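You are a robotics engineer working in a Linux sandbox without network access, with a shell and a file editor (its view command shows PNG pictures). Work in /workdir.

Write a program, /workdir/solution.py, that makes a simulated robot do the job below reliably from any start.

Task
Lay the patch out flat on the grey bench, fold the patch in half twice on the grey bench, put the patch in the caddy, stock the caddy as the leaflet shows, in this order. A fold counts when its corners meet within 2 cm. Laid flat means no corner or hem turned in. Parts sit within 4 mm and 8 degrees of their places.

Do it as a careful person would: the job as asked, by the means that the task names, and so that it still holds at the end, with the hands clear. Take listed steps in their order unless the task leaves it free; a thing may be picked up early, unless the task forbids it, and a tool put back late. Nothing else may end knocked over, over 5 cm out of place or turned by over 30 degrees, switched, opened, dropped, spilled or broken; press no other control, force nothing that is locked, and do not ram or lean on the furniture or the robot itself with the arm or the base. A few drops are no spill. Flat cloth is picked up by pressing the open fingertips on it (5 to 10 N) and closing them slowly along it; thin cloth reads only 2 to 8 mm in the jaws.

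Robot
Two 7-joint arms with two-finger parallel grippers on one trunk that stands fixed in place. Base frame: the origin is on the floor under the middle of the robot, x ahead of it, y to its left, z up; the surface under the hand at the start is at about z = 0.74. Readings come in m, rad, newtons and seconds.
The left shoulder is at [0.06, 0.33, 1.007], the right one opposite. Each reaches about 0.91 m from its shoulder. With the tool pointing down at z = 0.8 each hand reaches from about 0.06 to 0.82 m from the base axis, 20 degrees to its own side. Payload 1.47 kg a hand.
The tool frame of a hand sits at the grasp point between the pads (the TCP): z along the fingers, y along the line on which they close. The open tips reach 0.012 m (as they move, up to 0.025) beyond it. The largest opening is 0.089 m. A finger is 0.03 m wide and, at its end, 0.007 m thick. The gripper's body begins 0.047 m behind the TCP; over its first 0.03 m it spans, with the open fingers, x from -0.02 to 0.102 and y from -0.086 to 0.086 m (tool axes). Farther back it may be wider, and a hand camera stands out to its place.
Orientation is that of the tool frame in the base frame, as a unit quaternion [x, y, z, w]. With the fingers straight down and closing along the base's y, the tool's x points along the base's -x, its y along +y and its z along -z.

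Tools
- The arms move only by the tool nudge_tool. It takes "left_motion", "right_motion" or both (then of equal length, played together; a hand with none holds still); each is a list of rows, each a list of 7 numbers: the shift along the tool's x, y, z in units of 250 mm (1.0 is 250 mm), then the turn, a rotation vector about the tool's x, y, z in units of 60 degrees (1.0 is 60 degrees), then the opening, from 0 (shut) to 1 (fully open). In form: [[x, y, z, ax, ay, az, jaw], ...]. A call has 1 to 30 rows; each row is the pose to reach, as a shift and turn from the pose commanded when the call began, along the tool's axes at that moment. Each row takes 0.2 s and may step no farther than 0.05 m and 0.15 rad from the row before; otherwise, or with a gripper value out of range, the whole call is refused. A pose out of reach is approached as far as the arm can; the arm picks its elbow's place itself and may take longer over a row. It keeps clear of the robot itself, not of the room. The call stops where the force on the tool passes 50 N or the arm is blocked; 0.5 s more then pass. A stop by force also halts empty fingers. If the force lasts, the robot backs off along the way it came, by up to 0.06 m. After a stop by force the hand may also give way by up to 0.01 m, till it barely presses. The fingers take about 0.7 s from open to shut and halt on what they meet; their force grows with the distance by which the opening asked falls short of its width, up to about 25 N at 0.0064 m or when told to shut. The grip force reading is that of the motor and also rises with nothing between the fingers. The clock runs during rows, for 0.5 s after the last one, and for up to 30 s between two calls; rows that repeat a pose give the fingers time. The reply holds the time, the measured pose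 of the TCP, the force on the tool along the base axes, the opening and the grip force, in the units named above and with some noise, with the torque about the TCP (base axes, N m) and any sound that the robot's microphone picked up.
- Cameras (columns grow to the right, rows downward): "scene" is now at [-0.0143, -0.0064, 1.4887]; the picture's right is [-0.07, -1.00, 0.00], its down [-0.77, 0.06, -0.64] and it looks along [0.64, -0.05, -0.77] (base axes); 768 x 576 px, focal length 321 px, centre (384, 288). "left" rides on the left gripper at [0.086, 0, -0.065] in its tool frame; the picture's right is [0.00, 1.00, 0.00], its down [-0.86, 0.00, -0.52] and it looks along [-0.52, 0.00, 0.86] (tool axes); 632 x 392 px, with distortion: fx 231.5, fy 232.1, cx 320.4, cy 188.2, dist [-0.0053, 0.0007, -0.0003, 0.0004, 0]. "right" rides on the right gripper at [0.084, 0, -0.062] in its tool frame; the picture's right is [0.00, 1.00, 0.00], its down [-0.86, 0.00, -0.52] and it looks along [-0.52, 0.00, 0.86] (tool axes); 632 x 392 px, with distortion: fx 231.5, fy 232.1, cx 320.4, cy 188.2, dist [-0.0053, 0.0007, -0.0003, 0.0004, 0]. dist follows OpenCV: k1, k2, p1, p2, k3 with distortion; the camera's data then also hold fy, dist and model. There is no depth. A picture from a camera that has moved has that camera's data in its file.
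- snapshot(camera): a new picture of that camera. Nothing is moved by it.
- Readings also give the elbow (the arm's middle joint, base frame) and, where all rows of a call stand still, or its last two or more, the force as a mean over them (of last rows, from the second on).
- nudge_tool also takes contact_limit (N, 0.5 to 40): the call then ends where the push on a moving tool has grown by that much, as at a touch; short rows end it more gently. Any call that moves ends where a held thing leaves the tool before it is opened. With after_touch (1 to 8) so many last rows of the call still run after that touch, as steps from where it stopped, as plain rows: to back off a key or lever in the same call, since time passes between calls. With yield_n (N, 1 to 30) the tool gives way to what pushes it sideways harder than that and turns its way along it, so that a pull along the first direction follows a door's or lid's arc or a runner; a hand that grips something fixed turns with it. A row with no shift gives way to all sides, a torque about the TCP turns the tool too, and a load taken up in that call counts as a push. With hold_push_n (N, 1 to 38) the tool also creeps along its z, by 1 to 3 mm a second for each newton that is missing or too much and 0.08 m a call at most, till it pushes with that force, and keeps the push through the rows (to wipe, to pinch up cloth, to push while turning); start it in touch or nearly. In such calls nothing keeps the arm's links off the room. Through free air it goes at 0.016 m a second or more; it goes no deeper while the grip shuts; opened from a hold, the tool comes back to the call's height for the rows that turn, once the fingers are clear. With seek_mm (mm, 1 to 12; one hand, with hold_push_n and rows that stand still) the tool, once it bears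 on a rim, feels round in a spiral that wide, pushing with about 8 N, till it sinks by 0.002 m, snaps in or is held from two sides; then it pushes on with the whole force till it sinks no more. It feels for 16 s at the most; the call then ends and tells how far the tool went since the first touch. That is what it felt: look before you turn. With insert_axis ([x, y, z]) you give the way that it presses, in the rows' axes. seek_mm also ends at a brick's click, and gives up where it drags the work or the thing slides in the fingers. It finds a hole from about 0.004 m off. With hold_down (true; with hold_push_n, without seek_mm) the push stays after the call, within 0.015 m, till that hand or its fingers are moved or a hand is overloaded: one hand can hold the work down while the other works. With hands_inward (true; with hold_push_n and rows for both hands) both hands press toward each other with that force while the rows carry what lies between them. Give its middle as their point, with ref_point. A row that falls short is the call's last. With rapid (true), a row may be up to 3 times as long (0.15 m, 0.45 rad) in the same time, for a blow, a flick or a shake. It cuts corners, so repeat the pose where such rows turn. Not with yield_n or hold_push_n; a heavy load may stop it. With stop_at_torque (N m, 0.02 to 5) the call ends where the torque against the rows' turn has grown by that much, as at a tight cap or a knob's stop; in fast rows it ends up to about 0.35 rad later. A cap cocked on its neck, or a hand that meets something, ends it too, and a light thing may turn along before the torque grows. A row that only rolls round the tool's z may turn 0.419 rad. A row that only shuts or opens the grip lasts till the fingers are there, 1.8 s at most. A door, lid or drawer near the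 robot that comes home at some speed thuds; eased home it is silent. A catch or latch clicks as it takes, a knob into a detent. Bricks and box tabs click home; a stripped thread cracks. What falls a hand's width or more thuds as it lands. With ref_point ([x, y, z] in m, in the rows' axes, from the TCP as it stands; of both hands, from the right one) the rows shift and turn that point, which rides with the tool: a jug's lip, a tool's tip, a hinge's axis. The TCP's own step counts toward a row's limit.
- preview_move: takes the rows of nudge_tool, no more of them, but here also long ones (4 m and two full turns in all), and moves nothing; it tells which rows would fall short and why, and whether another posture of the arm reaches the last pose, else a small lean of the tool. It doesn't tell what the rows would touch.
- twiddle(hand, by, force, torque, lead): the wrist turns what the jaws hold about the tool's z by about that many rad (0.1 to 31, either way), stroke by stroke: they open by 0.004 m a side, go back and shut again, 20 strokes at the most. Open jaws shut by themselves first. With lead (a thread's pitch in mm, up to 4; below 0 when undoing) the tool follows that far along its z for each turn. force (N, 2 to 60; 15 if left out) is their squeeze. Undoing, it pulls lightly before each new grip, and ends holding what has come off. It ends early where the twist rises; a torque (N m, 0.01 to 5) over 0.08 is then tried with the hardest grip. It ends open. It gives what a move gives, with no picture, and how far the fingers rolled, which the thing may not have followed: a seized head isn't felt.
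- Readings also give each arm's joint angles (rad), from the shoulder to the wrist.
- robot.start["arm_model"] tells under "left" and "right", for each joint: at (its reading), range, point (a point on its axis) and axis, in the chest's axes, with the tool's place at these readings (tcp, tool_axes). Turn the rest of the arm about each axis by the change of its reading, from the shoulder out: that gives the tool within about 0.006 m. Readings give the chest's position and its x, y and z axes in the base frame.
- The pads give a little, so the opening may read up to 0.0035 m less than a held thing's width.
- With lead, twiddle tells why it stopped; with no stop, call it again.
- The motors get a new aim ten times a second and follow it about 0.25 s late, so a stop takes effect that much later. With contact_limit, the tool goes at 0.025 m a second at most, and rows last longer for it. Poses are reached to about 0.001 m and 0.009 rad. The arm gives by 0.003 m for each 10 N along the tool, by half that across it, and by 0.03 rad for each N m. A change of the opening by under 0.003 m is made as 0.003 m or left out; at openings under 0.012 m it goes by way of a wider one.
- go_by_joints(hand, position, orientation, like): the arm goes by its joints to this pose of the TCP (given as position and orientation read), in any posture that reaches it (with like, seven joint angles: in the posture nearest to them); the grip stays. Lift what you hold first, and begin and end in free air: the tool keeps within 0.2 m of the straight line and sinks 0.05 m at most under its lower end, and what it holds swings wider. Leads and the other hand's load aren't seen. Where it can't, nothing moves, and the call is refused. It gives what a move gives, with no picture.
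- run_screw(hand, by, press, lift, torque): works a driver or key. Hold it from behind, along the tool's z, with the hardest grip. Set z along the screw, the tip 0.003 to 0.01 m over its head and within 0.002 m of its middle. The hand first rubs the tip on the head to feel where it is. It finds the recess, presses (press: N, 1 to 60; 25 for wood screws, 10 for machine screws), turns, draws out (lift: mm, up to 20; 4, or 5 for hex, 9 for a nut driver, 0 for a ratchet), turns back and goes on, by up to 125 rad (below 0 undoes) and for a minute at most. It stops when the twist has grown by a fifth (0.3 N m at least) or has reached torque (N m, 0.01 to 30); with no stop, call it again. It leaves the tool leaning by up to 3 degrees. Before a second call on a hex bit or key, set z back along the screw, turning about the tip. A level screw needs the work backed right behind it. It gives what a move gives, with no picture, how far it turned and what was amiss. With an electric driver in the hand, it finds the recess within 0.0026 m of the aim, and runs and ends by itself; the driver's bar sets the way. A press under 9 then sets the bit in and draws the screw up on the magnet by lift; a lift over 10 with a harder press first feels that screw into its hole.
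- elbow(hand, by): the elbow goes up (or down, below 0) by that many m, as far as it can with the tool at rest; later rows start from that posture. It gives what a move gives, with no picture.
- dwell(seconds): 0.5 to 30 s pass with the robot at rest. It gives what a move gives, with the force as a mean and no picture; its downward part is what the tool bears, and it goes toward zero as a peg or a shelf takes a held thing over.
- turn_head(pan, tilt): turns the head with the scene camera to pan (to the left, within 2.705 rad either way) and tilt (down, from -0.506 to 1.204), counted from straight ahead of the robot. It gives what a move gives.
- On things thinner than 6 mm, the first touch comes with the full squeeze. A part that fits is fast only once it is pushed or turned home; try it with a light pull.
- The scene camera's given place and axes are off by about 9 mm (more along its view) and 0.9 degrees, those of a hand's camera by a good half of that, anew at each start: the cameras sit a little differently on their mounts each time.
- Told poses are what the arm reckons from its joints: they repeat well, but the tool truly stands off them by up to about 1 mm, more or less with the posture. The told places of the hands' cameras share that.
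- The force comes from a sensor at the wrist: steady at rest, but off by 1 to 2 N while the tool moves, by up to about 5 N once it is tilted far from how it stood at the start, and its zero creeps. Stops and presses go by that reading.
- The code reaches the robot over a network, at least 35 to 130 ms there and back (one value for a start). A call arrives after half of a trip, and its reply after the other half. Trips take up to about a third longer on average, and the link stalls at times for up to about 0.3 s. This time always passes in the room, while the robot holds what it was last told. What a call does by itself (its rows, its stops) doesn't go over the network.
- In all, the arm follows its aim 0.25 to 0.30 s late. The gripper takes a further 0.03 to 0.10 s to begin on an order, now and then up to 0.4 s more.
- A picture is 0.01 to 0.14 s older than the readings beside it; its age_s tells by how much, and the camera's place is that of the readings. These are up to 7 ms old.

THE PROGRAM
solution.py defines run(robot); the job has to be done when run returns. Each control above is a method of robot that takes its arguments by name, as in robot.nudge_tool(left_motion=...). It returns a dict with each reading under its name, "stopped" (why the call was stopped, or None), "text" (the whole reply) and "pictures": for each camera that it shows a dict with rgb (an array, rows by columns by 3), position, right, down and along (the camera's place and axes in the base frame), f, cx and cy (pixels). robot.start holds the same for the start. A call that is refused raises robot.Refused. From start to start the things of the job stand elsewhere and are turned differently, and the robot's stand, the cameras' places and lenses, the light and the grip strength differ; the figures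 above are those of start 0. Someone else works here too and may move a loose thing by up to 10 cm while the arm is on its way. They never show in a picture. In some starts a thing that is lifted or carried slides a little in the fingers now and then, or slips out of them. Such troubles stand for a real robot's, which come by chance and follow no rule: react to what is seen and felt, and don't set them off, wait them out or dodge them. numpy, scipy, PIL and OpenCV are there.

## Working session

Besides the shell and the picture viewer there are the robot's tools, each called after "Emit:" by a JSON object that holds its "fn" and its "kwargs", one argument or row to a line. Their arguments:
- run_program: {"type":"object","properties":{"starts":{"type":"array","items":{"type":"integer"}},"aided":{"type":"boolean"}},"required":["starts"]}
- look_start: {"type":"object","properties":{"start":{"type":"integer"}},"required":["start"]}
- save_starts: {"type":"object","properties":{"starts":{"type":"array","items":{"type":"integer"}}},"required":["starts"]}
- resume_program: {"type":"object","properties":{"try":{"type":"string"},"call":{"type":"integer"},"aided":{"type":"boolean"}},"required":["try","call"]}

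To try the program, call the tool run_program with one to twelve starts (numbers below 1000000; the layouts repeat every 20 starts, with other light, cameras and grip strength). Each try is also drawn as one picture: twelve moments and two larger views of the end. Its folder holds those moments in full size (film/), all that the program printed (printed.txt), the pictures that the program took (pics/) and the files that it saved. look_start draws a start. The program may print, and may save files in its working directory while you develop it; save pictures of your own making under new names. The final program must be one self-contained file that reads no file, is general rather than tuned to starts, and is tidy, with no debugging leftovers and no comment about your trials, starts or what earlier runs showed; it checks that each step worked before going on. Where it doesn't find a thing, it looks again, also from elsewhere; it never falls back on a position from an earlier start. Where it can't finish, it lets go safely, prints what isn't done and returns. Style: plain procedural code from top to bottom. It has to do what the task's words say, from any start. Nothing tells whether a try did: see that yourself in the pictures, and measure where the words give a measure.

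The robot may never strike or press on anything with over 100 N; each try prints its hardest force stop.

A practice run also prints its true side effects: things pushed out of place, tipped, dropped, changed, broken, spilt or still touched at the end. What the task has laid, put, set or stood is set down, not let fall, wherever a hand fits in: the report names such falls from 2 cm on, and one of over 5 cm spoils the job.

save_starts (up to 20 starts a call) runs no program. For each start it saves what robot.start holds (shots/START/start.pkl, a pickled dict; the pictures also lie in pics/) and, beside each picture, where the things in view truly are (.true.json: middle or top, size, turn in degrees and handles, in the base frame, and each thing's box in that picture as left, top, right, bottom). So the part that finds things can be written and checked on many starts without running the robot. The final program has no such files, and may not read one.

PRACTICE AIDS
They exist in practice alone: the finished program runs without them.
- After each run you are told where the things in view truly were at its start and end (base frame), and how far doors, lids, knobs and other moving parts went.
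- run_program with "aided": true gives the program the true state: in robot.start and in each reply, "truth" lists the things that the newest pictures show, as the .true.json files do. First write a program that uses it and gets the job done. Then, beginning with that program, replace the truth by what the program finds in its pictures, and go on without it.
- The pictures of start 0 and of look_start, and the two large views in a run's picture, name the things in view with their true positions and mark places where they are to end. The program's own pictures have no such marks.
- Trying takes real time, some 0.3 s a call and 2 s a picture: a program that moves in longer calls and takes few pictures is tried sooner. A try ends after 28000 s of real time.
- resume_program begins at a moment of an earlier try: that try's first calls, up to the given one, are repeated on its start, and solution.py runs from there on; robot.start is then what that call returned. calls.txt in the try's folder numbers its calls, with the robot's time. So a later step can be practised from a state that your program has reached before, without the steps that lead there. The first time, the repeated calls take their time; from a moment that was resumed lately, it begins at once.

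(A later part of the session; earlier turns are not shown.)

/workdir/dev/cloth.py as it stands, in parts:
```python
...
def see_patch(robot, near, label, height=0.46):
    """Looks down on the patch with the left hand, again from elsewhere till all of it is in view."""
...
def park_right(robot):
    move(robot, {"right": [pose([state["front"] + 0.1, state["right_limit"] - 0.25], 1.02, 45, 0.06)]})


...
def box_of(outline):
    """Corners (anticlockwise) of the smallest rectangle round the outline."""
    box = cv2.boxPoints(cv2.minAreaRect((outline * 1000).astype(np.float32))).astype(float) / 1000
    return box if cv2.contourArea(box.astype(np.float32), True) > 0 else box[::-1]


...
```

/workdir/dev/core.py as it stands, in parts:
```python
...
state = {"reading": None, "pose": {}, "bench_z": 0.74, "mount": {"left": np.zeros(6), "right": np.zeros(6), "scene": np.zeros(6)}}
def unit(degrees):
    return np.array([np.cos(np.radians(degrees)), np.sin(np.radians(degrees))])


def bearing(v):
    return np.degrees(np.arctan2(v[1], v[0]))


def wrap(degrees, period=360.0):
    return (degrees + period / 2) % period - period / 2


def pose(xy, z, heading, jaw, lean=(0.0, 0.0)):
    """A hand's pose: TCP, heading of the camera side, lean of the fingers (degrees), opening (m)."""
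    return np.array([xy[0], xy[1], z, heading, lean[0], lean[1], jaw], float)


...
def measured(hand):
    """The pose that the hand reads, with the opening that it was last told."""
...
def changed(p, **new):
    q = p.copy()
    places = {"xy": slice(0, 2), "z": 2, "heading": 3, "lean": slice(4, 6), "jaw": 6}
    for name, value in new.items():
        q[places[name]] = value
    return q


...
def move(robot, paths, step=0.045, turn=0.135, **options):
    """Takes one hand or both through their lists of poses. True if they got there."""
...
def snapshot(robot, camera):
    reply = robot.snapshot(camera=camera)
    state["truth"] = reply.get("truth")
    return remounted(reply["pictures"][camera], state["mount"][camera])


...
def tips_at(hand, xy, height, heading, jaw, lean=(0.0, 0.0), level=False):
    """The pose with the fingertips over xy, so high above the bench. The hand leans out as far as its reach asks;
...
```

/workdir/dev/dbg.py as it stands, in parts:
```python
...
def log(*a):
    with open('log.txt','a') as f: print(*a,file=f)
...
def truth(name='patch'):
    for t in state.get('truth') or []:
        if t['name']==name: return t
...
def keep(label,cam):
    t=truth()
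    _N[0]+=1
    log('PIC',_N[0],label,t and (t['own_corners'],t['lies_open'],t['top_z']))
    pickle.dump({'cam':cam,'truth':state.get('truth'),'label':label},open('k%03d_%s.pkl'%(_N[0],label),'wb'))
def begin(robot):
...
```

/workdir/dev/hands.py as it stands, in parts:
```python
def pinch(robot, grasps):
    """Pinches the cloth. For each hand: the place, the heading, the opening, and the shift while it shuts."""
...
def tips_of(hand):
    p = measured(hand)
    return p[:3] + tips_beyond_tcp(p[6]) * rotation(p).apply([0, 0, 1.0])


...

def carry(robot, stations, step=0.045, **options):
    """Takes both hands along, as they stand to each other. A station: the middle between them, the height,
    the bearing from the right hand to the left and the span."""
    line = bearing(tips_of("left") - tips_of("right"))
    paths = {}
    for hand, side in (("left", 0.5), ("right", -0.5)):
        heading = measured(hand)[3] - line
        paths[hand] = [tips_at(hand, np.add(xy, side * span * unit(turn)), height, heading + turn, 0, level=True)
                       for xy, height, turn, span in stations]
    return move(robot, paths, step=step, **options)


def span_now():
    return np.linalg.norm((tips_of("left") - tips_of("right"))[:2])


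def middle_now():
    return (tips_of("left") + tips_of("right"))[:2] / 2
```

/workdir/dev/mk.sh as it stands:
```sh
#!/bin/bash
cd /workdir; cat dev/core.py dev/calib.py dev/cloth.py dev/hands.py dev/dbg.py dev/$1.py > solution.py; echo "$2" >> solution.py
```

```bash
cd /workdir && python3 dev/km.py /tmp/m.png 4 0.9 crop=120,0,520,330 runs/01[78]_start7/k*; for r in runs/01[78]_start7; do grep -E '^V|GAPS|^\[' $r/log.txt; grep -A1 pinch $r/log.txt | tail -1 | grep -o 'w0[^ ]*'; done
```

```text
V (0.07, -0.01, 0.005, 38, 0.03)
GAPS hang [[27, -3, -30], [33, -16, -28], [0, 0, 0], [4, 7, -1]] 0.09 0.971
[[0.391, 0.419, 0.8], [0.403, 0.4, 0.803], [0.367, 0.42, 0.83], [0.372, 0.428, 0.83]] [0.41947842 0.42376348 0.94967909]
GAPS touched [[7, 27, -3], [23, -3, -3], [0, 0, 0], [14, 4, 2]] 0.16 0.865
[[0.353, 0.352, 0.741], [0.369, 0.322, 0.741], [0.346, 0.325, 0.744], [0.36, 0.329, 0.746]] [0.42037805 0.28558859 0.8436761 ]
GAPS laid [[13, 27, -8], [20, -1, -8], [0, 0, 0], [14, 2, 0]] 0.25 0.778
GAPS fold2 [[12, 28, -8], [20, 0, -8], [0, 0, 0], [14, 3, 0]] 0.26 0.769
w0.0035
V (0.055, -0.01, 0.005, 0, 0.03)
GAPS hang [[67, -147, -75], [0, -43, -15], [0, 0, 0], [31, 37, -75]] 0.14 0.969
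[[0.437, 0.308, 0.741], [0.373, 0.398, 0.803], [0.368, 0.445, 0.816], [0.401, 0.492, 0.741]] [0.42019995 0.43265    0.95280005]
GAPS touched [[112, -72, 3], [27, 7, 0], [0, 0, 0], [70, 126, 0]] 0.19 0.864
[[0.462, 0.293, 0.744], [0.377, 0.372, 0.741], [0.35, 0.365, 0.741], [0.42, 0.491, 0.741]] [0.4194497 0.2917499 0.8477005]
GAPS laid [[114, -67, -3], [11, 14, -3], [0, 0, 0], [121, 118, -3]] 0.25 0.79
GAPS fold2 [[116, -68, -1], [13, 13, -2], [0, 0, 0], [123, 118, -2]] 0.26 0.791
w0.0091
```

```bash
cd /workdir && python3 - <<'E'
s=open('dev/hands.py').read()
a=s.index("def carry"); b=s.index("def span_now")
s=s[:a]+'''def carry(robot, stations, lean=(0.0, 0.0), step=0.045, **options):
    """Takes both hands along, as they stand to each other. A station: the middle between them, the height,
    the bearing from the right hand to the left and the span."""
    line = bearing(tips_of("left") - tips_of("right"))
    paths = {}
    for hand, side in (("left", 0.5), ("right", -0.5)):
        heading = measured(hand)[3] - line
        paths[hand] = [tips_at(hand, np.add(xy, side * span * unit(turn)), height, heading + turn, 0, lean, level=height < 0.03)
                       for xy, height, turn, span in stations]
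    return move(robot, paths, step=step, **options)


'''+s[b:]
open('dev/hands.py','w').write(s)
E
cat > dev/exp12.py <<'E'

def corners(robot):
    snapshot(robot,'scene'); return np.array(truth()['own_corners'])[:,:2]
def gaps(robot,label):
    snapshot(robot,'scene'); c=np.array(truth()['own_corners']); log('GAPS',label,np.round(1000*(c-c[2])).astype(int).tolist(),truth()['lies_open'],truth()['top_z']); return c
def lay(robot,end,line,way,L,lean,drag=0.03,low=0.010):
    span=span_now(); mid=middle_now(); now=bearing(tips_of('left')-tips_of('right')); total=L+drag+0.07
    start=end-way*total
    carry(robot,[(mid,L+0.06,now,span),(start,L+0.06,line,span)])
    carry(robot,[(start,L+0.06,line,span+0.04)],step=0.01,contact_limit=2)
    log('STRETCH',span,span_now()); span=span_now()-0.005
    gaps(robot,'hang'); keep('hang',snapshot(robot,'scene'))
    carry(robot,[(start+way*a,h,line,span) for a,h in ((0,L+0.03),(0.11,L-0.03),(0.15,0.5*L),(total-0.02,0.035),(total,low))],lean=-way*lean,step=0.03)
    gaps(robot,'laid')
    move(robot,{h:[changed(measured(h),jaw=0.03)] for h in ('left','right')})
    move(robot,{h:[changed(measured(h),z=measured(h)[2]+0.04,xy=measured(h)[:2]+way*0.03),changed(measured(h),z=0.94,lean=(0,0))] for h in ('left','right')})
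    park_right(robot)
def run(robot):
    begin(robot)
    for h in ('left','right'): state['pose'][h][6]=0.06
    state['reading']=robot.dwell(seconds=0.5)
    state['front']=0.22; state['right_limit']=0.08
    jaw=0.038
    c=corners(robot); order=np.argsort(c[:,1]); r=c[order[:2]].mean(0); l=c[order[2:]].mean(0)
    line=bearing(l-r); along=unit(line); back=-0.004*unit(line+90)
    pinch(robot,{'right':(r+0.016*along+back,line,jaw,(0,0)),'left':(l-0.016*along+back,line,jaw,(0,0))})
    lay(robot,np.array([0.42,0.25])+0.07*unit(125),35,unit(125),0.155,0)
    o=see_patch(robot,[0.42,0.25],'fold1',0.36); gaps(robot,'fold1')
    fold2(robot,o)
def fold2(robot,o):
    jaw,off,lean=V
    box=box_of(o); mid=box.mean(0); sides=box-np.roll(box,1,0); short=sides[np.argmin(np.linalg.norm(sides,axis=1))]
    line=125+wrap(bearing(short)-125,180); half=np.linalg.norm(short)/2-0.014; mid=mid-off*unit(line-90)
    log('BOX',np.linalg.norm(sides,axis=1),line)
    pinch(robot,{'right':(mid-half*unit(line),line-180,jaw,(0,0)),'left':(mid+half*unit(line),line,jaw,(0,0))})
    lay(robot,np.array([0.50,0.25]),100,unit(10),0.145,lean,low=0.012)
    o=see_patch(robot,[0.42,0.25],'fold2',0.28); gaps(robot,'fold2')
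E
dev/mk.sh exp12 "V=(0.055,0.008,0)"
```

```text
(no output)
```

Emit:
{"fn": "resume_program", "kwargs": {
  "try": "runs/010_start7",
  "call": 77,
  "aided": true
}}

```text
start 7: the program ran to its end; ended at 226 s after 52 calls; force stops 0; side effects: none; picture: runs/019_start7/film.png
truly, at the start (base frame, m): patch middle [0.401, 0.213, 0.762], its own corners [[0.393, 0.223, 0.741], [0.321, 0.15, 0.772], [0.363, 0.206, 0.804], [0.527, 0.302, 0.742]], 23% lying open; grey bench top [0.575, -0.05, 0.74], turned -90.0 degrees; caddy top [0.393, -0.38, 0.746], turned -90.0 degrees; eyelet tin middle [0.521, -0.182, 0.76], turned 57.0 degrees; needle case middle [0.413, -0.069, 0.771], turned -149.0 degrees; twine spool middle [0.338, -0.131, 0.768], turned 158.0 degrees; beeswax block middle [0.289, 0.02, 0.761], turned 22.0 degrees; pole splint middle [0.343, -0.209, 0.773], turned -75.0 degrees; seam sealer bottle middle [0.46, -0.141, 0.775], turned 117.0 degrees; patch tape roll middle [0.49, -0.049, 0.755], turned -45.0 degrees; caddy middle [0.425, -0.38, 0.762], turned -90.0 degrees; leaflet middle [0.778, -0.34, 0.873], turned -86.0 degrees
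truly, at the end (base frame, m): patch middle [0.428, 0.255, 0.747], its own corners [[0.384, 0.147, 0.741], [0.319, 0.226, 0.741], [0.297, 0.256, 0.741], [0.392, 0.151, 0.741]], 32% lying open; grey bench top [0.575, -0.05, 0.74], turned -90.0 degrees; caddy top [0.393, -0.38, 0.746], turned -90.0 degrees; eyelet tin middle [0.521, -0.182, 0.76], turned 57.0 degrees; needle case middle [0.413, -0.069, 0.771], turned -149.0 degrees; twine spool middle [0.338, -0.131, 0.768], turned 158.0 degrees; beeswax block middle [0.289, 0.02, 0.761], turned 22.0 degrees; pole splint middle [0.343, -0.209, 0.773], turned -75.0 degrees; seam sealer bottle middle [0.46, -0.141, 0.775], turned 117.0 degrees; patch tape roll middle [0.49, -0.049, 0.755], turned -45.0 degrees; caddy middle [0.425, -0.38, 0.762], turned -90.0 degrees
```

```bash
cd /workdir && python3 dev/km.py /tmp/m.png 4 0.9 crop=90,0,540,330 runs/019_start7/k*; sed 's/q\[[^]]*\]*//g' runs/019_start7/log.txt | cut -c1-260 | grep -v PIC
```

```text
 153.3 (    8)  r [0.4579, 0.1244, 0.8429] [90.0, -0.0, 0.0] F[0.0, 0.2, -0.1] w0.0397 g0.1  l [0.4604, 0.4021, 0.8428] [90.0, -0.0, 0.0] F[0.2, 0.4, -0.2] w0.0397 g0.1 
 154.8 (   10)  r [0.4596, 0.1228, 0.7696] [90.0, 0.0, 0.0] F[0.2, 0.5, -0.1] w0.0397 g0.0  l [0.4605, 0.4017, 0.7686] [90.0, -0.0, 0.0] F[0.0, 0.4, -0.5] w0.0397 g0.1 
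 156.6 (   14)  r [0.4608, 0.1236, 0.7659] [90.0, 0.0, 0.0] F[-0.6, -0.7, 6.3] w0.0371 g0.9 
 158.4 (   19)  l [0.4626, 0.4009, 0.7656] [90.0, 0.0, 0.0] F[-1.6, -0.5, 9.2] w0.0371 g1.5 
 160.8 (   30)  r [0.4597, 0.1244, 0.7661] [90.0, 0.0, 0.0] F[-1.4, -0.2, 7.1] w0.0024 g27.8 
 163.3 (   39)  l [0.4617, 0.4009, 0.7659] [90.0, 0.0, 0.0] F[-1.1, 0.1, 7.0] w0.0024 g27.9 
 165.2 (   51)  r [0.4592, 0.1226, 0.7909] [90.0, 0.0, -0.0] F[0.2, 0.3, 0.1] w0.0024 g28.1  l [0.4604, 0.4011, 0.7925] [90.0, 0.0, 0.0] F[0.4, 0.1, 0.0] w0.0024 g28.0 
 168.4 (   73)  l [0.6407, 0.18, 0.9813] [35.0, -0.0, -0.0] F[0.0, 0.3, 0.5] w0.0024 g27.7  r [0.4116, 0.0182, 0.9802] [35.0, 0.0, 0.0] F[0.4, 0.2, 0.0] w0.0024 g27.7 
 169.6 (   79) stopped in row 2 (right hand): the force on the tool changed by as much as was asked; the commanded pose now lies on the row's line, as far along as the tool got l [0.6441, 0.1804, 0.9808] [34.0, -0.0, -0.0] F[-1.4, -0.9, -0.5] w0.0024 g27.4  r 
STRETCH 0.27860871619314825 0.28879740037014556
GAPS hang [[-253, -188, -3], [-258, -181, 0], [0, 0, 0], [-7, -6, 1]] 0.07 0.969
 173.8 (   98)  l [0.4964, 0.3895, 0.7762] [35.0, 0.0, 0.0] F[0.6, 0.2, 2.6] w0.0024 g28.2  r [0.2621, 0.2259, 0.7752] [35.0, -0.0, -0.0] F[0.0, 0.6, 0.9] w0.0024 g27.9 
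GAPS laid [[-250, -196, 0], [-257, -186, 0], [0, 0, 0], [-1, -5, 1]] 0.48 0.764
 175.2 (  104)  l [0.4963, 0.3895, 0.7754] [35.0, 0.0, 0.0] F[0.4, 0.1, 0.0] w0.0304 g0.0  r [0.2622, 0.2257, 0.7752] [35.0, -0.0, 0.0] F[0.0, 0.3, 0.3] w0.0304 g0.0 
 176.8 (  107)  l [0.496, 0.3898, 0.9396] [35.0, 0.0, 0.0] F[0.2, -0.6, 0.1] w0.0304 g0.1  r [0.2613, 0.2254, 0.9395] [35.0, -0.0, 0.0] F[-0.1, 0.2, -0.4] w0.0304 g0.2 
 180.3 (  109)  r [0.3209, -0.1688, 1.0223] [45.0, -0.0, -0.0] F[-0.1, 0.2, 0.1] w0.0605 g0.1 
 183.0 (  111)  l [0.3261, 0.2493, 1.0081] [0.0, 22.0, 0.0] F[0.1, -0.1, 0.0] w0.0888 g0.2 
 184.7 (  113)  l [0.2962, 0.2549, 1.0567] [0.0, 22.0, 0.0] F[0.4, 0.0, 0.2] w0.0888 g0.0 
 186.5 (  115)  l [0.3004, 0.2551, 1.1072] [-0.0, 22.0, -0.0] F[0.1, -0.1, 0.0] w0.0888 g0.0 
GAPS fold1 [[-250, -196, 0], [-257, -186, 0], [0, 0, 0], [-1, -5, 1]] 0.51 0.76
BOX [0.32362654 0.16990427 0.32362653 0.16990428] 126.71419640420837
 192.0 (  121)  r [0.4569, 0.196, 0.8423] [-53.0, 0.0, 0.0] F[0.1, 0.3, -0.4] w0.0544 g0.1  l [0.3706, 0.3087, 0.8397] [127.0, -0.0, -0.0] F[0.4, 0.3, 0.2] w0.0547 g0.1 
 193.4 (  123)  r [0.4566, 0.195, 0.7667] [-53.0, 0.0, 0.0] F[0.0, 0.2, 0.1] w0.0544 g0.1  l [0.3715, 0.3084, 0.7668] [127.0, -0.0, 0.0] F[0.4, 0.1, 0.0] w0.0547 g0.0 
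 194.7 (  127)  r [0.4575, 0.1961, 0.7645] [-53.0, 0.0, 0.0] F[-0.7, -1.1, 6.5] w0.0547 g0.8 
 195.9 (  131)  l [0.3723, 0.3083, 0.7635] [127.0, 0.0, 0.0] F[-1.7, 0.4, 9.2] w0.0557 g2.1 
 199.0 (  142)  r [0.4574, 0.1968, 0.7674] [-53.0, 0.0, 0.0] F[0.0, 0.7, 6.3] w0.0091 g28.0 
 202.0 (  158)  l [0.3733, 0.3081, 0.7663] [127.0, 0.0, -0.0] F[-0.8, -1.5, 8.7] w0.0032 g28.1 
 203.1 (  164)  r [0.456, 0.1947, 0.7907] [-53.0, -0.0, -0.0] F[-1.3, 1.6, -0.5] w0.0091 g27.5  l [0.3717, 0.3078, 0.7928] [127.0, -0.0, 0.0] F[1.0, -1.4, 0.0] w0.0032 g28.0 
 205.5 (  174)  l [0.2457, 0.2766, 0.9695] [101.0, -0.0, 0.0] F[0.5, -1.2, -0.5] w0.0032 g27.7  r [0.2702, 0.1378, 0.9693] [-80.0, 0.0, 0.0] F[-0.3, 1.5, -0.2] w0.0088 g26.2 
 206.6 (  178) stopped in row 2 (left hand): the force on the tool changed by as much as was asked; the commanded pose now lies on the row's line, as far along as the tool got l [0.2461, 0.2791, 0.9699] [101.0, 0.0, 0.0] F[0.6, -1.2, -0.1] w0.0032 g28.0  r [0.
STRETCH 0.14103867128600656 0.1445923914412421
GAPS hang [[14, -124, 74], [1, -21, 17], [0, 0, 0], [12, -118, 63]] 0.11 0.958
 210.4 (  196)  l [0.4882, 0.3175, 0.7771] [101.0, 0.0, 0.0] F[0.0, -0.2, 0.0] w0.0032 g27.4  r [0.5128, 0.1797, 0.7765] [-79.0, 0.0, -0.0] F[-0.1, 0.1, 0.1] w0.0088 g26.7 
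GAPS laid [[85, -112, 0], [20, -31, 0], [0, 0, 0], [93, -108, 0]] 0.29 0.77
 211.8 (  202)  l [0.488, 0.3174, 0.7772] [101.0, 0.0, 0.0] F[0.3, 0.1, -0.1] w0.0301 g0.0  r [0.5127, 0.1798, 0.7766] [-79.0, 0.0, -0.0] F[-0.1, 0.1, 0.2] w0.0301 g0.0 
 213.5 (  206)  l [0.4879, 0.3175, 0.94] [101.0, 0.0, 0.0] F[0.2, 0.0, -0.4] w0.0301 g0.0  r [0.5126, 0.1794, 0.9395] [-79.0, -0.0, 0.0] F[0.1, -0.1, -0.4] w0.0301 g0.0 
 217.5 (  209)  r [0.3205, -0.1707, 1.0194] [45.0, 0.0, 0.0] F[0.1, 0.4, 0.1] w0.0595 g0.0 
 221.8 (  213)  l [0.3252, 0.251, 0.9273] [-0.0, 22.0, -0.0] F[0.3, 0.0, 0.1] w0.0888 g0.0 
 223.5 (  216)  l [0.3027, 0.2488, 0.9765] [-0.0, 22.0, -0.0] F[0.3, 0.0, 0.0] w0.0888 g0.1 
 225.2 (  220)  l [0.3057, 0.2498, 1.027] [0.0, 22.0, 1.0] F[0.1, 0.0, 0.4] w0.0888 g0.0 
GAPS fold2 [[87, -109, 0], [22, -30, 0], [0, 0, 0], [95, -105, 0]] 0.32 0.771
```

View /tmp/m.png

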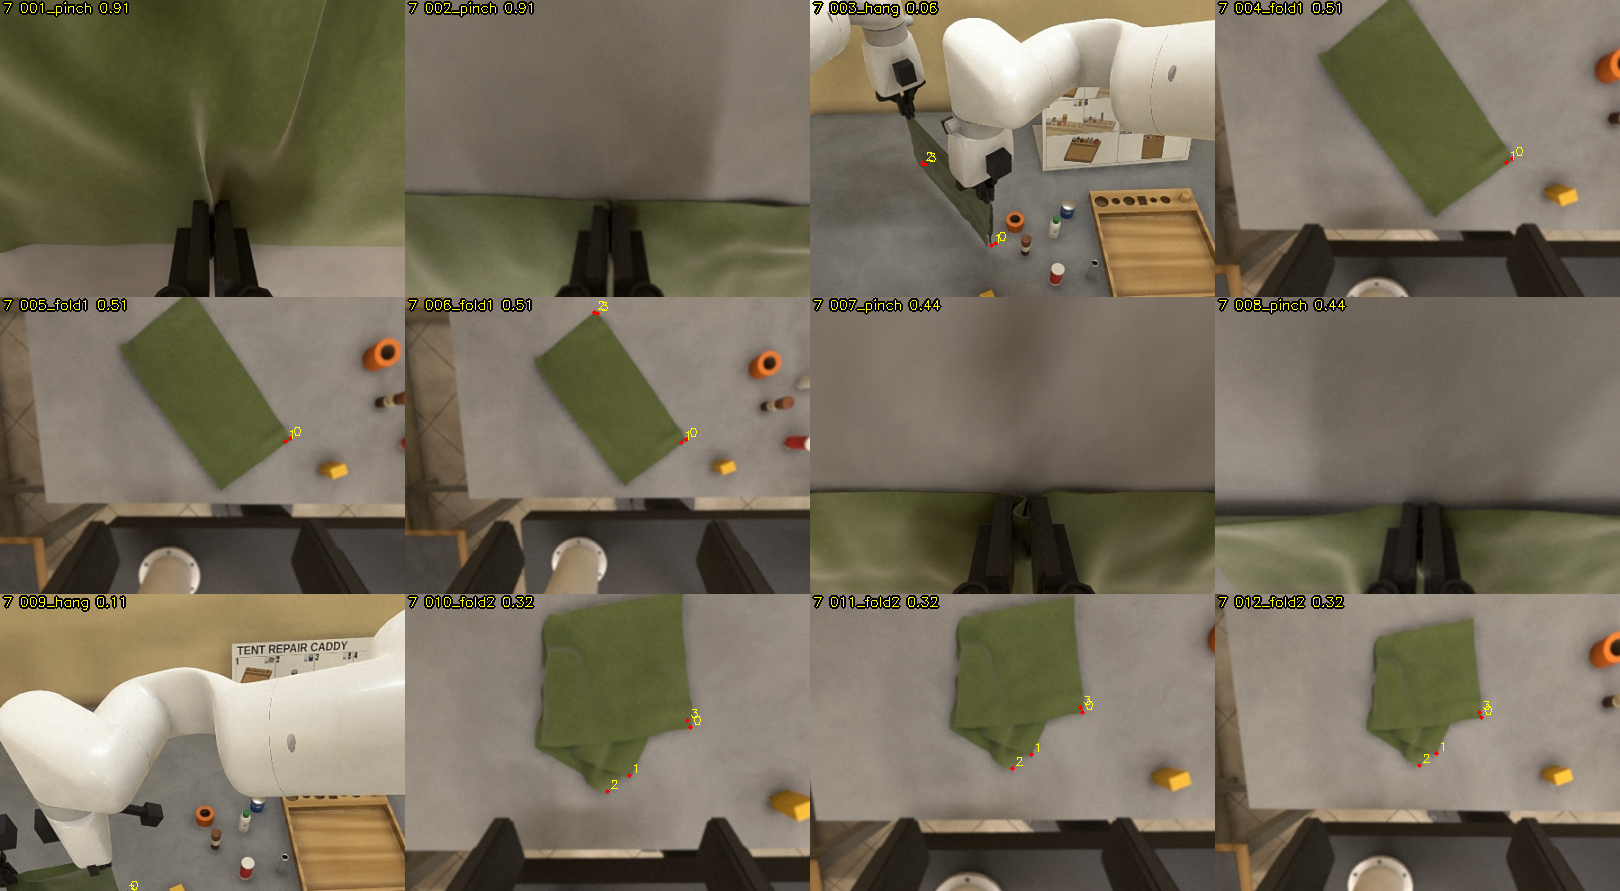

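```bash
cd /workdir
grep PIC runs/019_start7/log.txt | sed -n '6,7p'; for r in 013 014 015 016 017 018; do grep 'pinch' runs/${r}_start7/log.txt | head -1; done; grep -n ' 186.5' runs/019_start7/calls.txt; python3 dev/km.py /tmp/m.png 4 2.2 crop=220,140,420,340 runs/019_start7/k00[78]* runs/01[3-8]_start7/k00[12]_pinch*
```

```text
PIC 6 fold1 ([[0.343, 0.092, 0.741], [0.336, 0.102, 0.741], [0.593, 0.288, 0.741], [0.592, 0.283, 0.742]], 0.51, 0.76)
PIC 7 pinch ([[0.365, 0.107, 0.741], [0.358, 0.113, 0.741], [0.58, 0.277, 0.742], [0.575, 0.268, 0.743]], 0.44, 0.759)
PIC 2 pinch ([[0.331, 0.136, 0.741], [0.324, 0.138, 0.747], [0.322, 0.398, 0.741], [0.332, 0.396, 0.741]], 0.41, 0.776)
PIC 1 pinch ([[0.327, 0.147, 0.741], [0.321, 0.149, 0.747], [0.32, 0.389, 0.741], [0.332, 0.387, 0.741]], 0.39, 0.778)
PIC 1 pinch ([[0.329, 0.144, 0.741], [0.323, 0.148, 0.747], [0.319, 0.391, 0.741], [0.33, 0.389, 0.741]], 0.4, 0.783)
PIC 1 pinch ([[0.314, 0.145, 0.741], [0.309, 0.149, 0.747], [0.31, 0.397, 0.741], [0.321, 0.396, 0.741]], 0.43, 0.768)
PIC 1 pinch ([[0.333, 0.136, 0.741], [0.326, 0.139, 0.747], [0.32, 0.393, 0.742], [0.331, 0.391, 0.741]], 0.41, 0.776)
PIC 1 pinch ([[0.332, 0.126, 0.741], [0.326, 0.132, 0.746], [0.319, 0.404, 0.741], [0.33, 0.402, 0.741]], 0.44, 0.767)
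102:102 186.5 s nudge_tool
103:103 186.5 s snapshot
```

View /tmp/m.png

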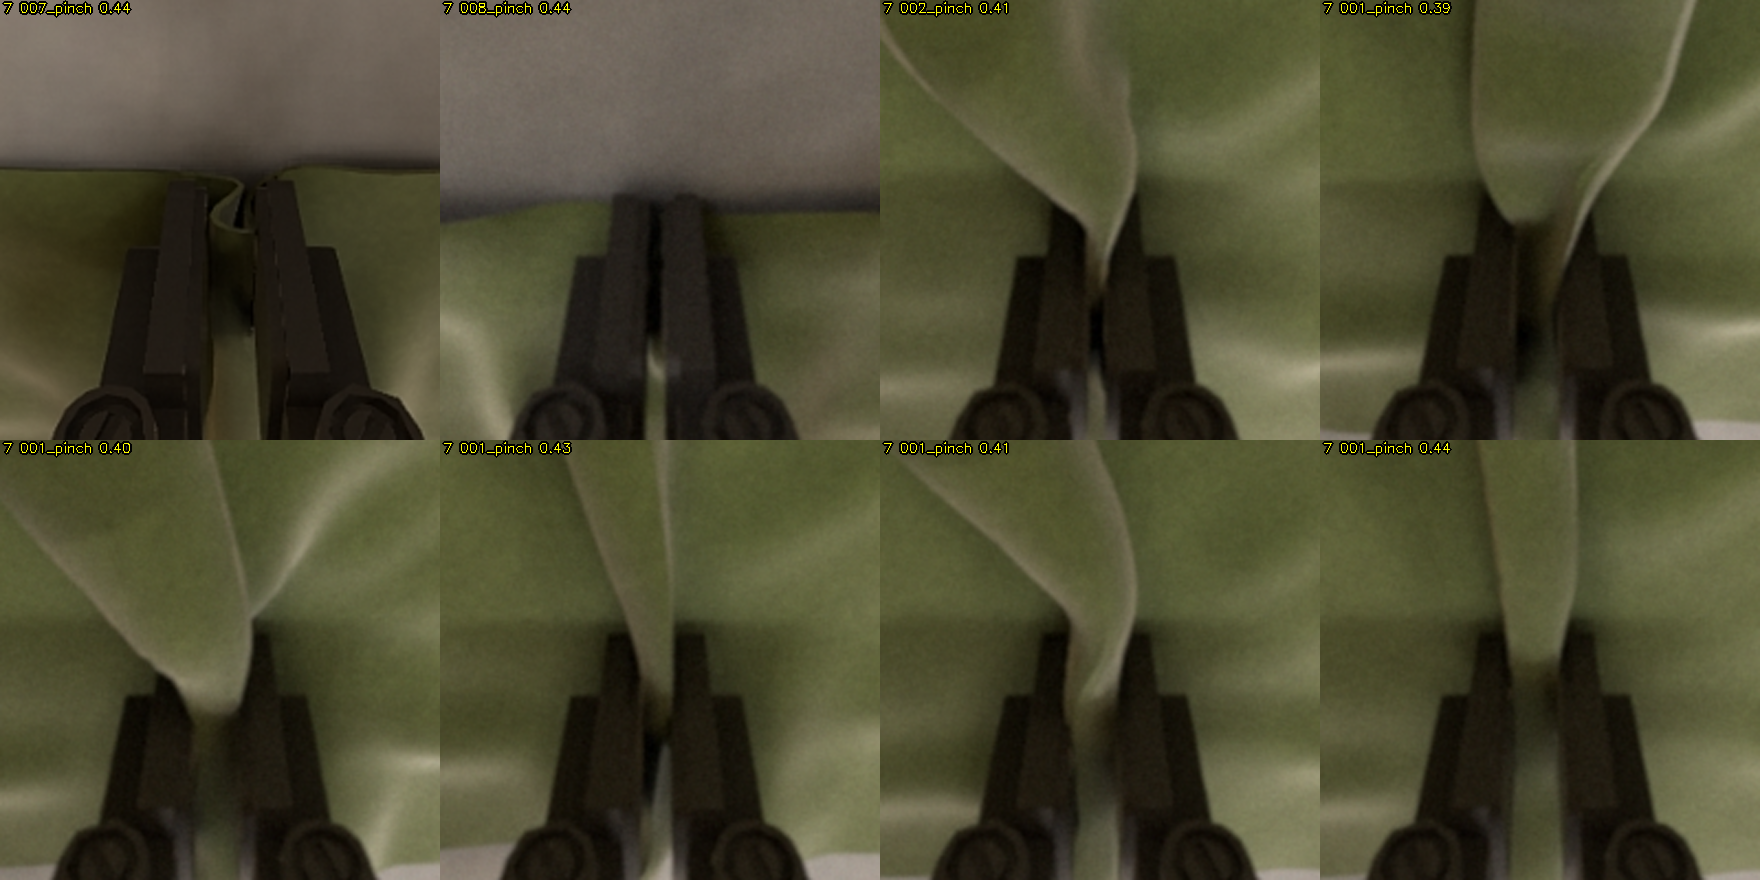

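```bash
cd /workdir
cat > dev/exp13.py <<'E'

def W(hand): return state['reading'][hand+'_gripper_width']
def shut(robot,hand,jaw,to,shift=(0,0),force=7):
    p, count = measured(hand), max(2,int(abs(jaw-to) / 0.006))
    rows = [changed(p, jaw=jaw+(to-jaw)*k/count, xy=p[:2] + np.multiply(shift, k / count), heading=p[3] + 0.3 * (k % 2)) for k in range(1, count + 1)]
    move(robot, {hand: rows + rows[-1:] * 3}, hold_push_n=force)
def run(robot):
    begin(robot)
    for h in ('left','right'): state['pose'][h][6]=0.06
    state['reading']=robot.dwell(seconds=0.5)
    move(robot,{'left':[pose([0.3,0.5],1.05,0,0.06)]})
    hand='right'; rng=np.random.default_rng(1)
    for n in range(18):
        jaw=[0.05,0.06,0.07][n%3]; deep=[0.014,0.007][n//3%2]; sh=n//6==1; force=12 if n>=12 else 7
        snapshot(robot,'scene'); c=np.array(truth()['own_corners'])[:,:2]
        a,b=c[:2].mean(0),c[2:].mean(0); u=unit(bearing(b-a)); line=bearing(u)+90; off=rng.uniform(-0.03,0.03)
        xy=(a+b)/2+unit(line)*deep+u*off; shift=u*jaw/2*sh
        move(robot,{hand:[tips_at(hand,xy,h,line-180,jaw) for h in (0.1,0.03,0.008)]})
        move(robot,{hand:[measured(hand)]*3},hold_push_n=force)
        shut(robot,hand,jaw,0,shift,force); ws=[W(hand)]
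        if W(hand)>0.005:
            p=measured(hand); move(robot,{hand:[changed(p,heading=p[3]+7),changed(p,heading=p[3]-7),p]},hold_push_n=7); ws.append(W(hand))
        if W(hand)>0.005:
            shut(robot,hand,0.009,0.02); shut(robot,hand,0.02,0); ws.append(W(hand))
        if W(hand)>0.005:
            p=measured(hand); move(robot,{hand:[changed(p,z=p[2]+0.006),changed(p,z=p[2]+0.006,jaw=0.016)]}); move(robot,{hand:[changed(p,jaw=0.016)]}); shut(robot,hand,0.016,0); ws.append(W(hand))
        snapshot(robot,'scene'); d=np.array(truth()['own_corners'])[:,:2]
        log('RES',jaw,deep,sh,force,ws,'gather top/bottom',np.round(1000*(np.linalg.norm(c[0]-c[3])-np.linalg.norm(d[0]-d[3]))),np.round(1000*(np.linalg.norm(c[1]-c[2])-np.linalg.norm(d[1]-d[2]))),'len',np.linalg.norm(c[0]-c[3]).round(3),np.linalg.norm(c[1]-c[2]).round(3))
        shut(robot,hand,0.0,jaw+0.006,-shift,force)
        move(robot,{hand:[changed(measured(hand),z=0.86)]})
E
dev/mk.sh exp13 ""
```

```text
(no output)
```

Emit:
{"fn": "resume_program", "kwargs": {
  "try": "runs/019_start7",
  "call": 102,
  "aided": true
}}

```text
start 7: the program ran to its end; ended at 471 s after 177 calls; force stops 0; side effects: none; picture: runs/020_start7/film.png
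truly, at the start (base frame, m): patch middle [0.401, 0.213, 0.762], its own corners [[0.393, 0.223, 0.741], [0.321, 0.15, 0.772], [0.363, 0.206, 0.804], [0.527, 0.302, 0.742]], 23% lying open; grey bench top [0.575, -0.05, 0.74], turned -90.0 degrees; caddy top [0.393, -0.38, 0.746], turned -90.0 degrees; eyelet tin middle [0.521, -0.182, 0.76], turned 57.0 degrees; needle case middle [0.413, -0.069, 0.771], turned -149.0 degrees; twine spool middle [0.338, -0.131, 0.768], turned 158.0 degrees; beeswax block middle [0.289, 0.02, 0.761], turned 22.0 degrees; pole splint middle [0.343, -0.209, 0.773], turned -75.0 degrees; seam sealer bottle middle [0.46, -0.141, 0.775], turned 117.0 degrees; patch tape roll middle [0.49, -0.049, 0.755], turned -45.0 degrees; caddy middle [0.425, -0.38, 0.762], turned -90.0 degrees; leaflet middle [0.778, -0.34, 0.873], turned -86.0 degrees
truly, at the end (base frame, m): patch middle [0.476, 0.254, 0.745], its own corners [[0.44, 0.105, 0.741], [0.422, 0.107, 0.741], [0.637, 0.272, 0.742], [0.625, 0.253, 0.741]], 47% lying open; grey bench top [0.575, -0.05, 0.74], turned -90.0 degrees; needle case middle [0.413, -0.069, 0.771], turned -149.0 degrees; twine spool middle [0.338, -0.131, 0.768], turned 158.0 degrees; beeswax block middle [0.289, 0.02, 0.761], turned 22.0 degrees; pole splint middle [0.343, -0.209, 0.773], turned -75.0 degrees; seam sealer bottle middle [0.46, -0.141, 0.775], turned 117.0 degrees; patch tape roll middle [0.49, -0.049, 0.755], turned -45.0 degrees
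```

```bash
cd /workdir && grep RES runs/020_start7/log.txt
```

```text
RES 0.05 0.014 False 7 [0.0099, 0.0099, 0.0104, 0.0099] gather top/bottom 50.0 38.0 len 0.314 0.317
RES 0.06 0.014 False 7 [0.0061, 0.0035] gather top/bottom 64.0 57.0 len 0.3 0.314
RES 0.07 0.014 False 7 [0.0091, 0.0091, 0.0091, 0.0091] gather top/bottom 63.0 61.0 len 0.292 0.308
RES 0.05 0.007 False 7 [0.0035] gather top/bottom 56.0 48.0 len 0.299 0.315
RES 0.06 0.007 False 7 [0.0056, 0.0056, 0.0048] gather top/bottom 51.0 52.0 len 0.281 0.303
RES 0.07 0.007 False 7 [0.0067, 0.0045] gather top/bottom 64.0 62.0 len 0.289 0.309
RES 0.05 0.014 True 7 [0.0083, 0.0083, 0.0072, 0.0035] gather top/bottom 48.0 46.0 len 0.294 0.312
RES 0.06 0.014 True 7 [0.0048] gather top/bottom 70.0 67.0 len 0.291 0.309
RES 0.07 0.014 True 7 [0.0112, 0.0112, 0.0104, 0.0104] gather top/bottom 64.0 62.0 len 0.294 0.313
RES 0.05 0.007 True 7 [0.0061, 0.0061, 0.004] gather top/bottom 52.0 44.0 len 0.294 0.312
RES 0.06 0.007 True 7 [0.0109, 0.0035] gather top/bottom 57.0 56.0 len 0.291 0.314
RES 0.07 0.007 True 7 [0.0048] gather top/bottom 71.0 64.0 len 0.286 0.307
RES 0.05 0.014 False 12 [0.0096, 0.0096, 0.0099, 0.0096] gather top/bottom 33.0 34.0 len 0.281 0.309
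RES 0.06 0.014 False 12 [0.0056, 0.0048] gather top/bottom 59.0 56.0 len 0.284 0.309
RES 0.07 0.014 False 12 [0.0083, 0.0083, 0.0056, 0.0051] gather top/bottom 80.0 76.0 len 0.275 0.3
RES 0.05 0.007 False 12 [0.0061, 0.0032] gather top/bottom 51.0 46.0 len 0.265 0.291
RES 0.06 0.007 False 12 [0.0061, 0.0029] gather top/bottom 61.0 60.0 len 0.248 0.277
RES 0.07 0.007 False 12 [0.0061, 0.0029] gather top/bottom 77.0 73.0 len 0.245 0.274
```

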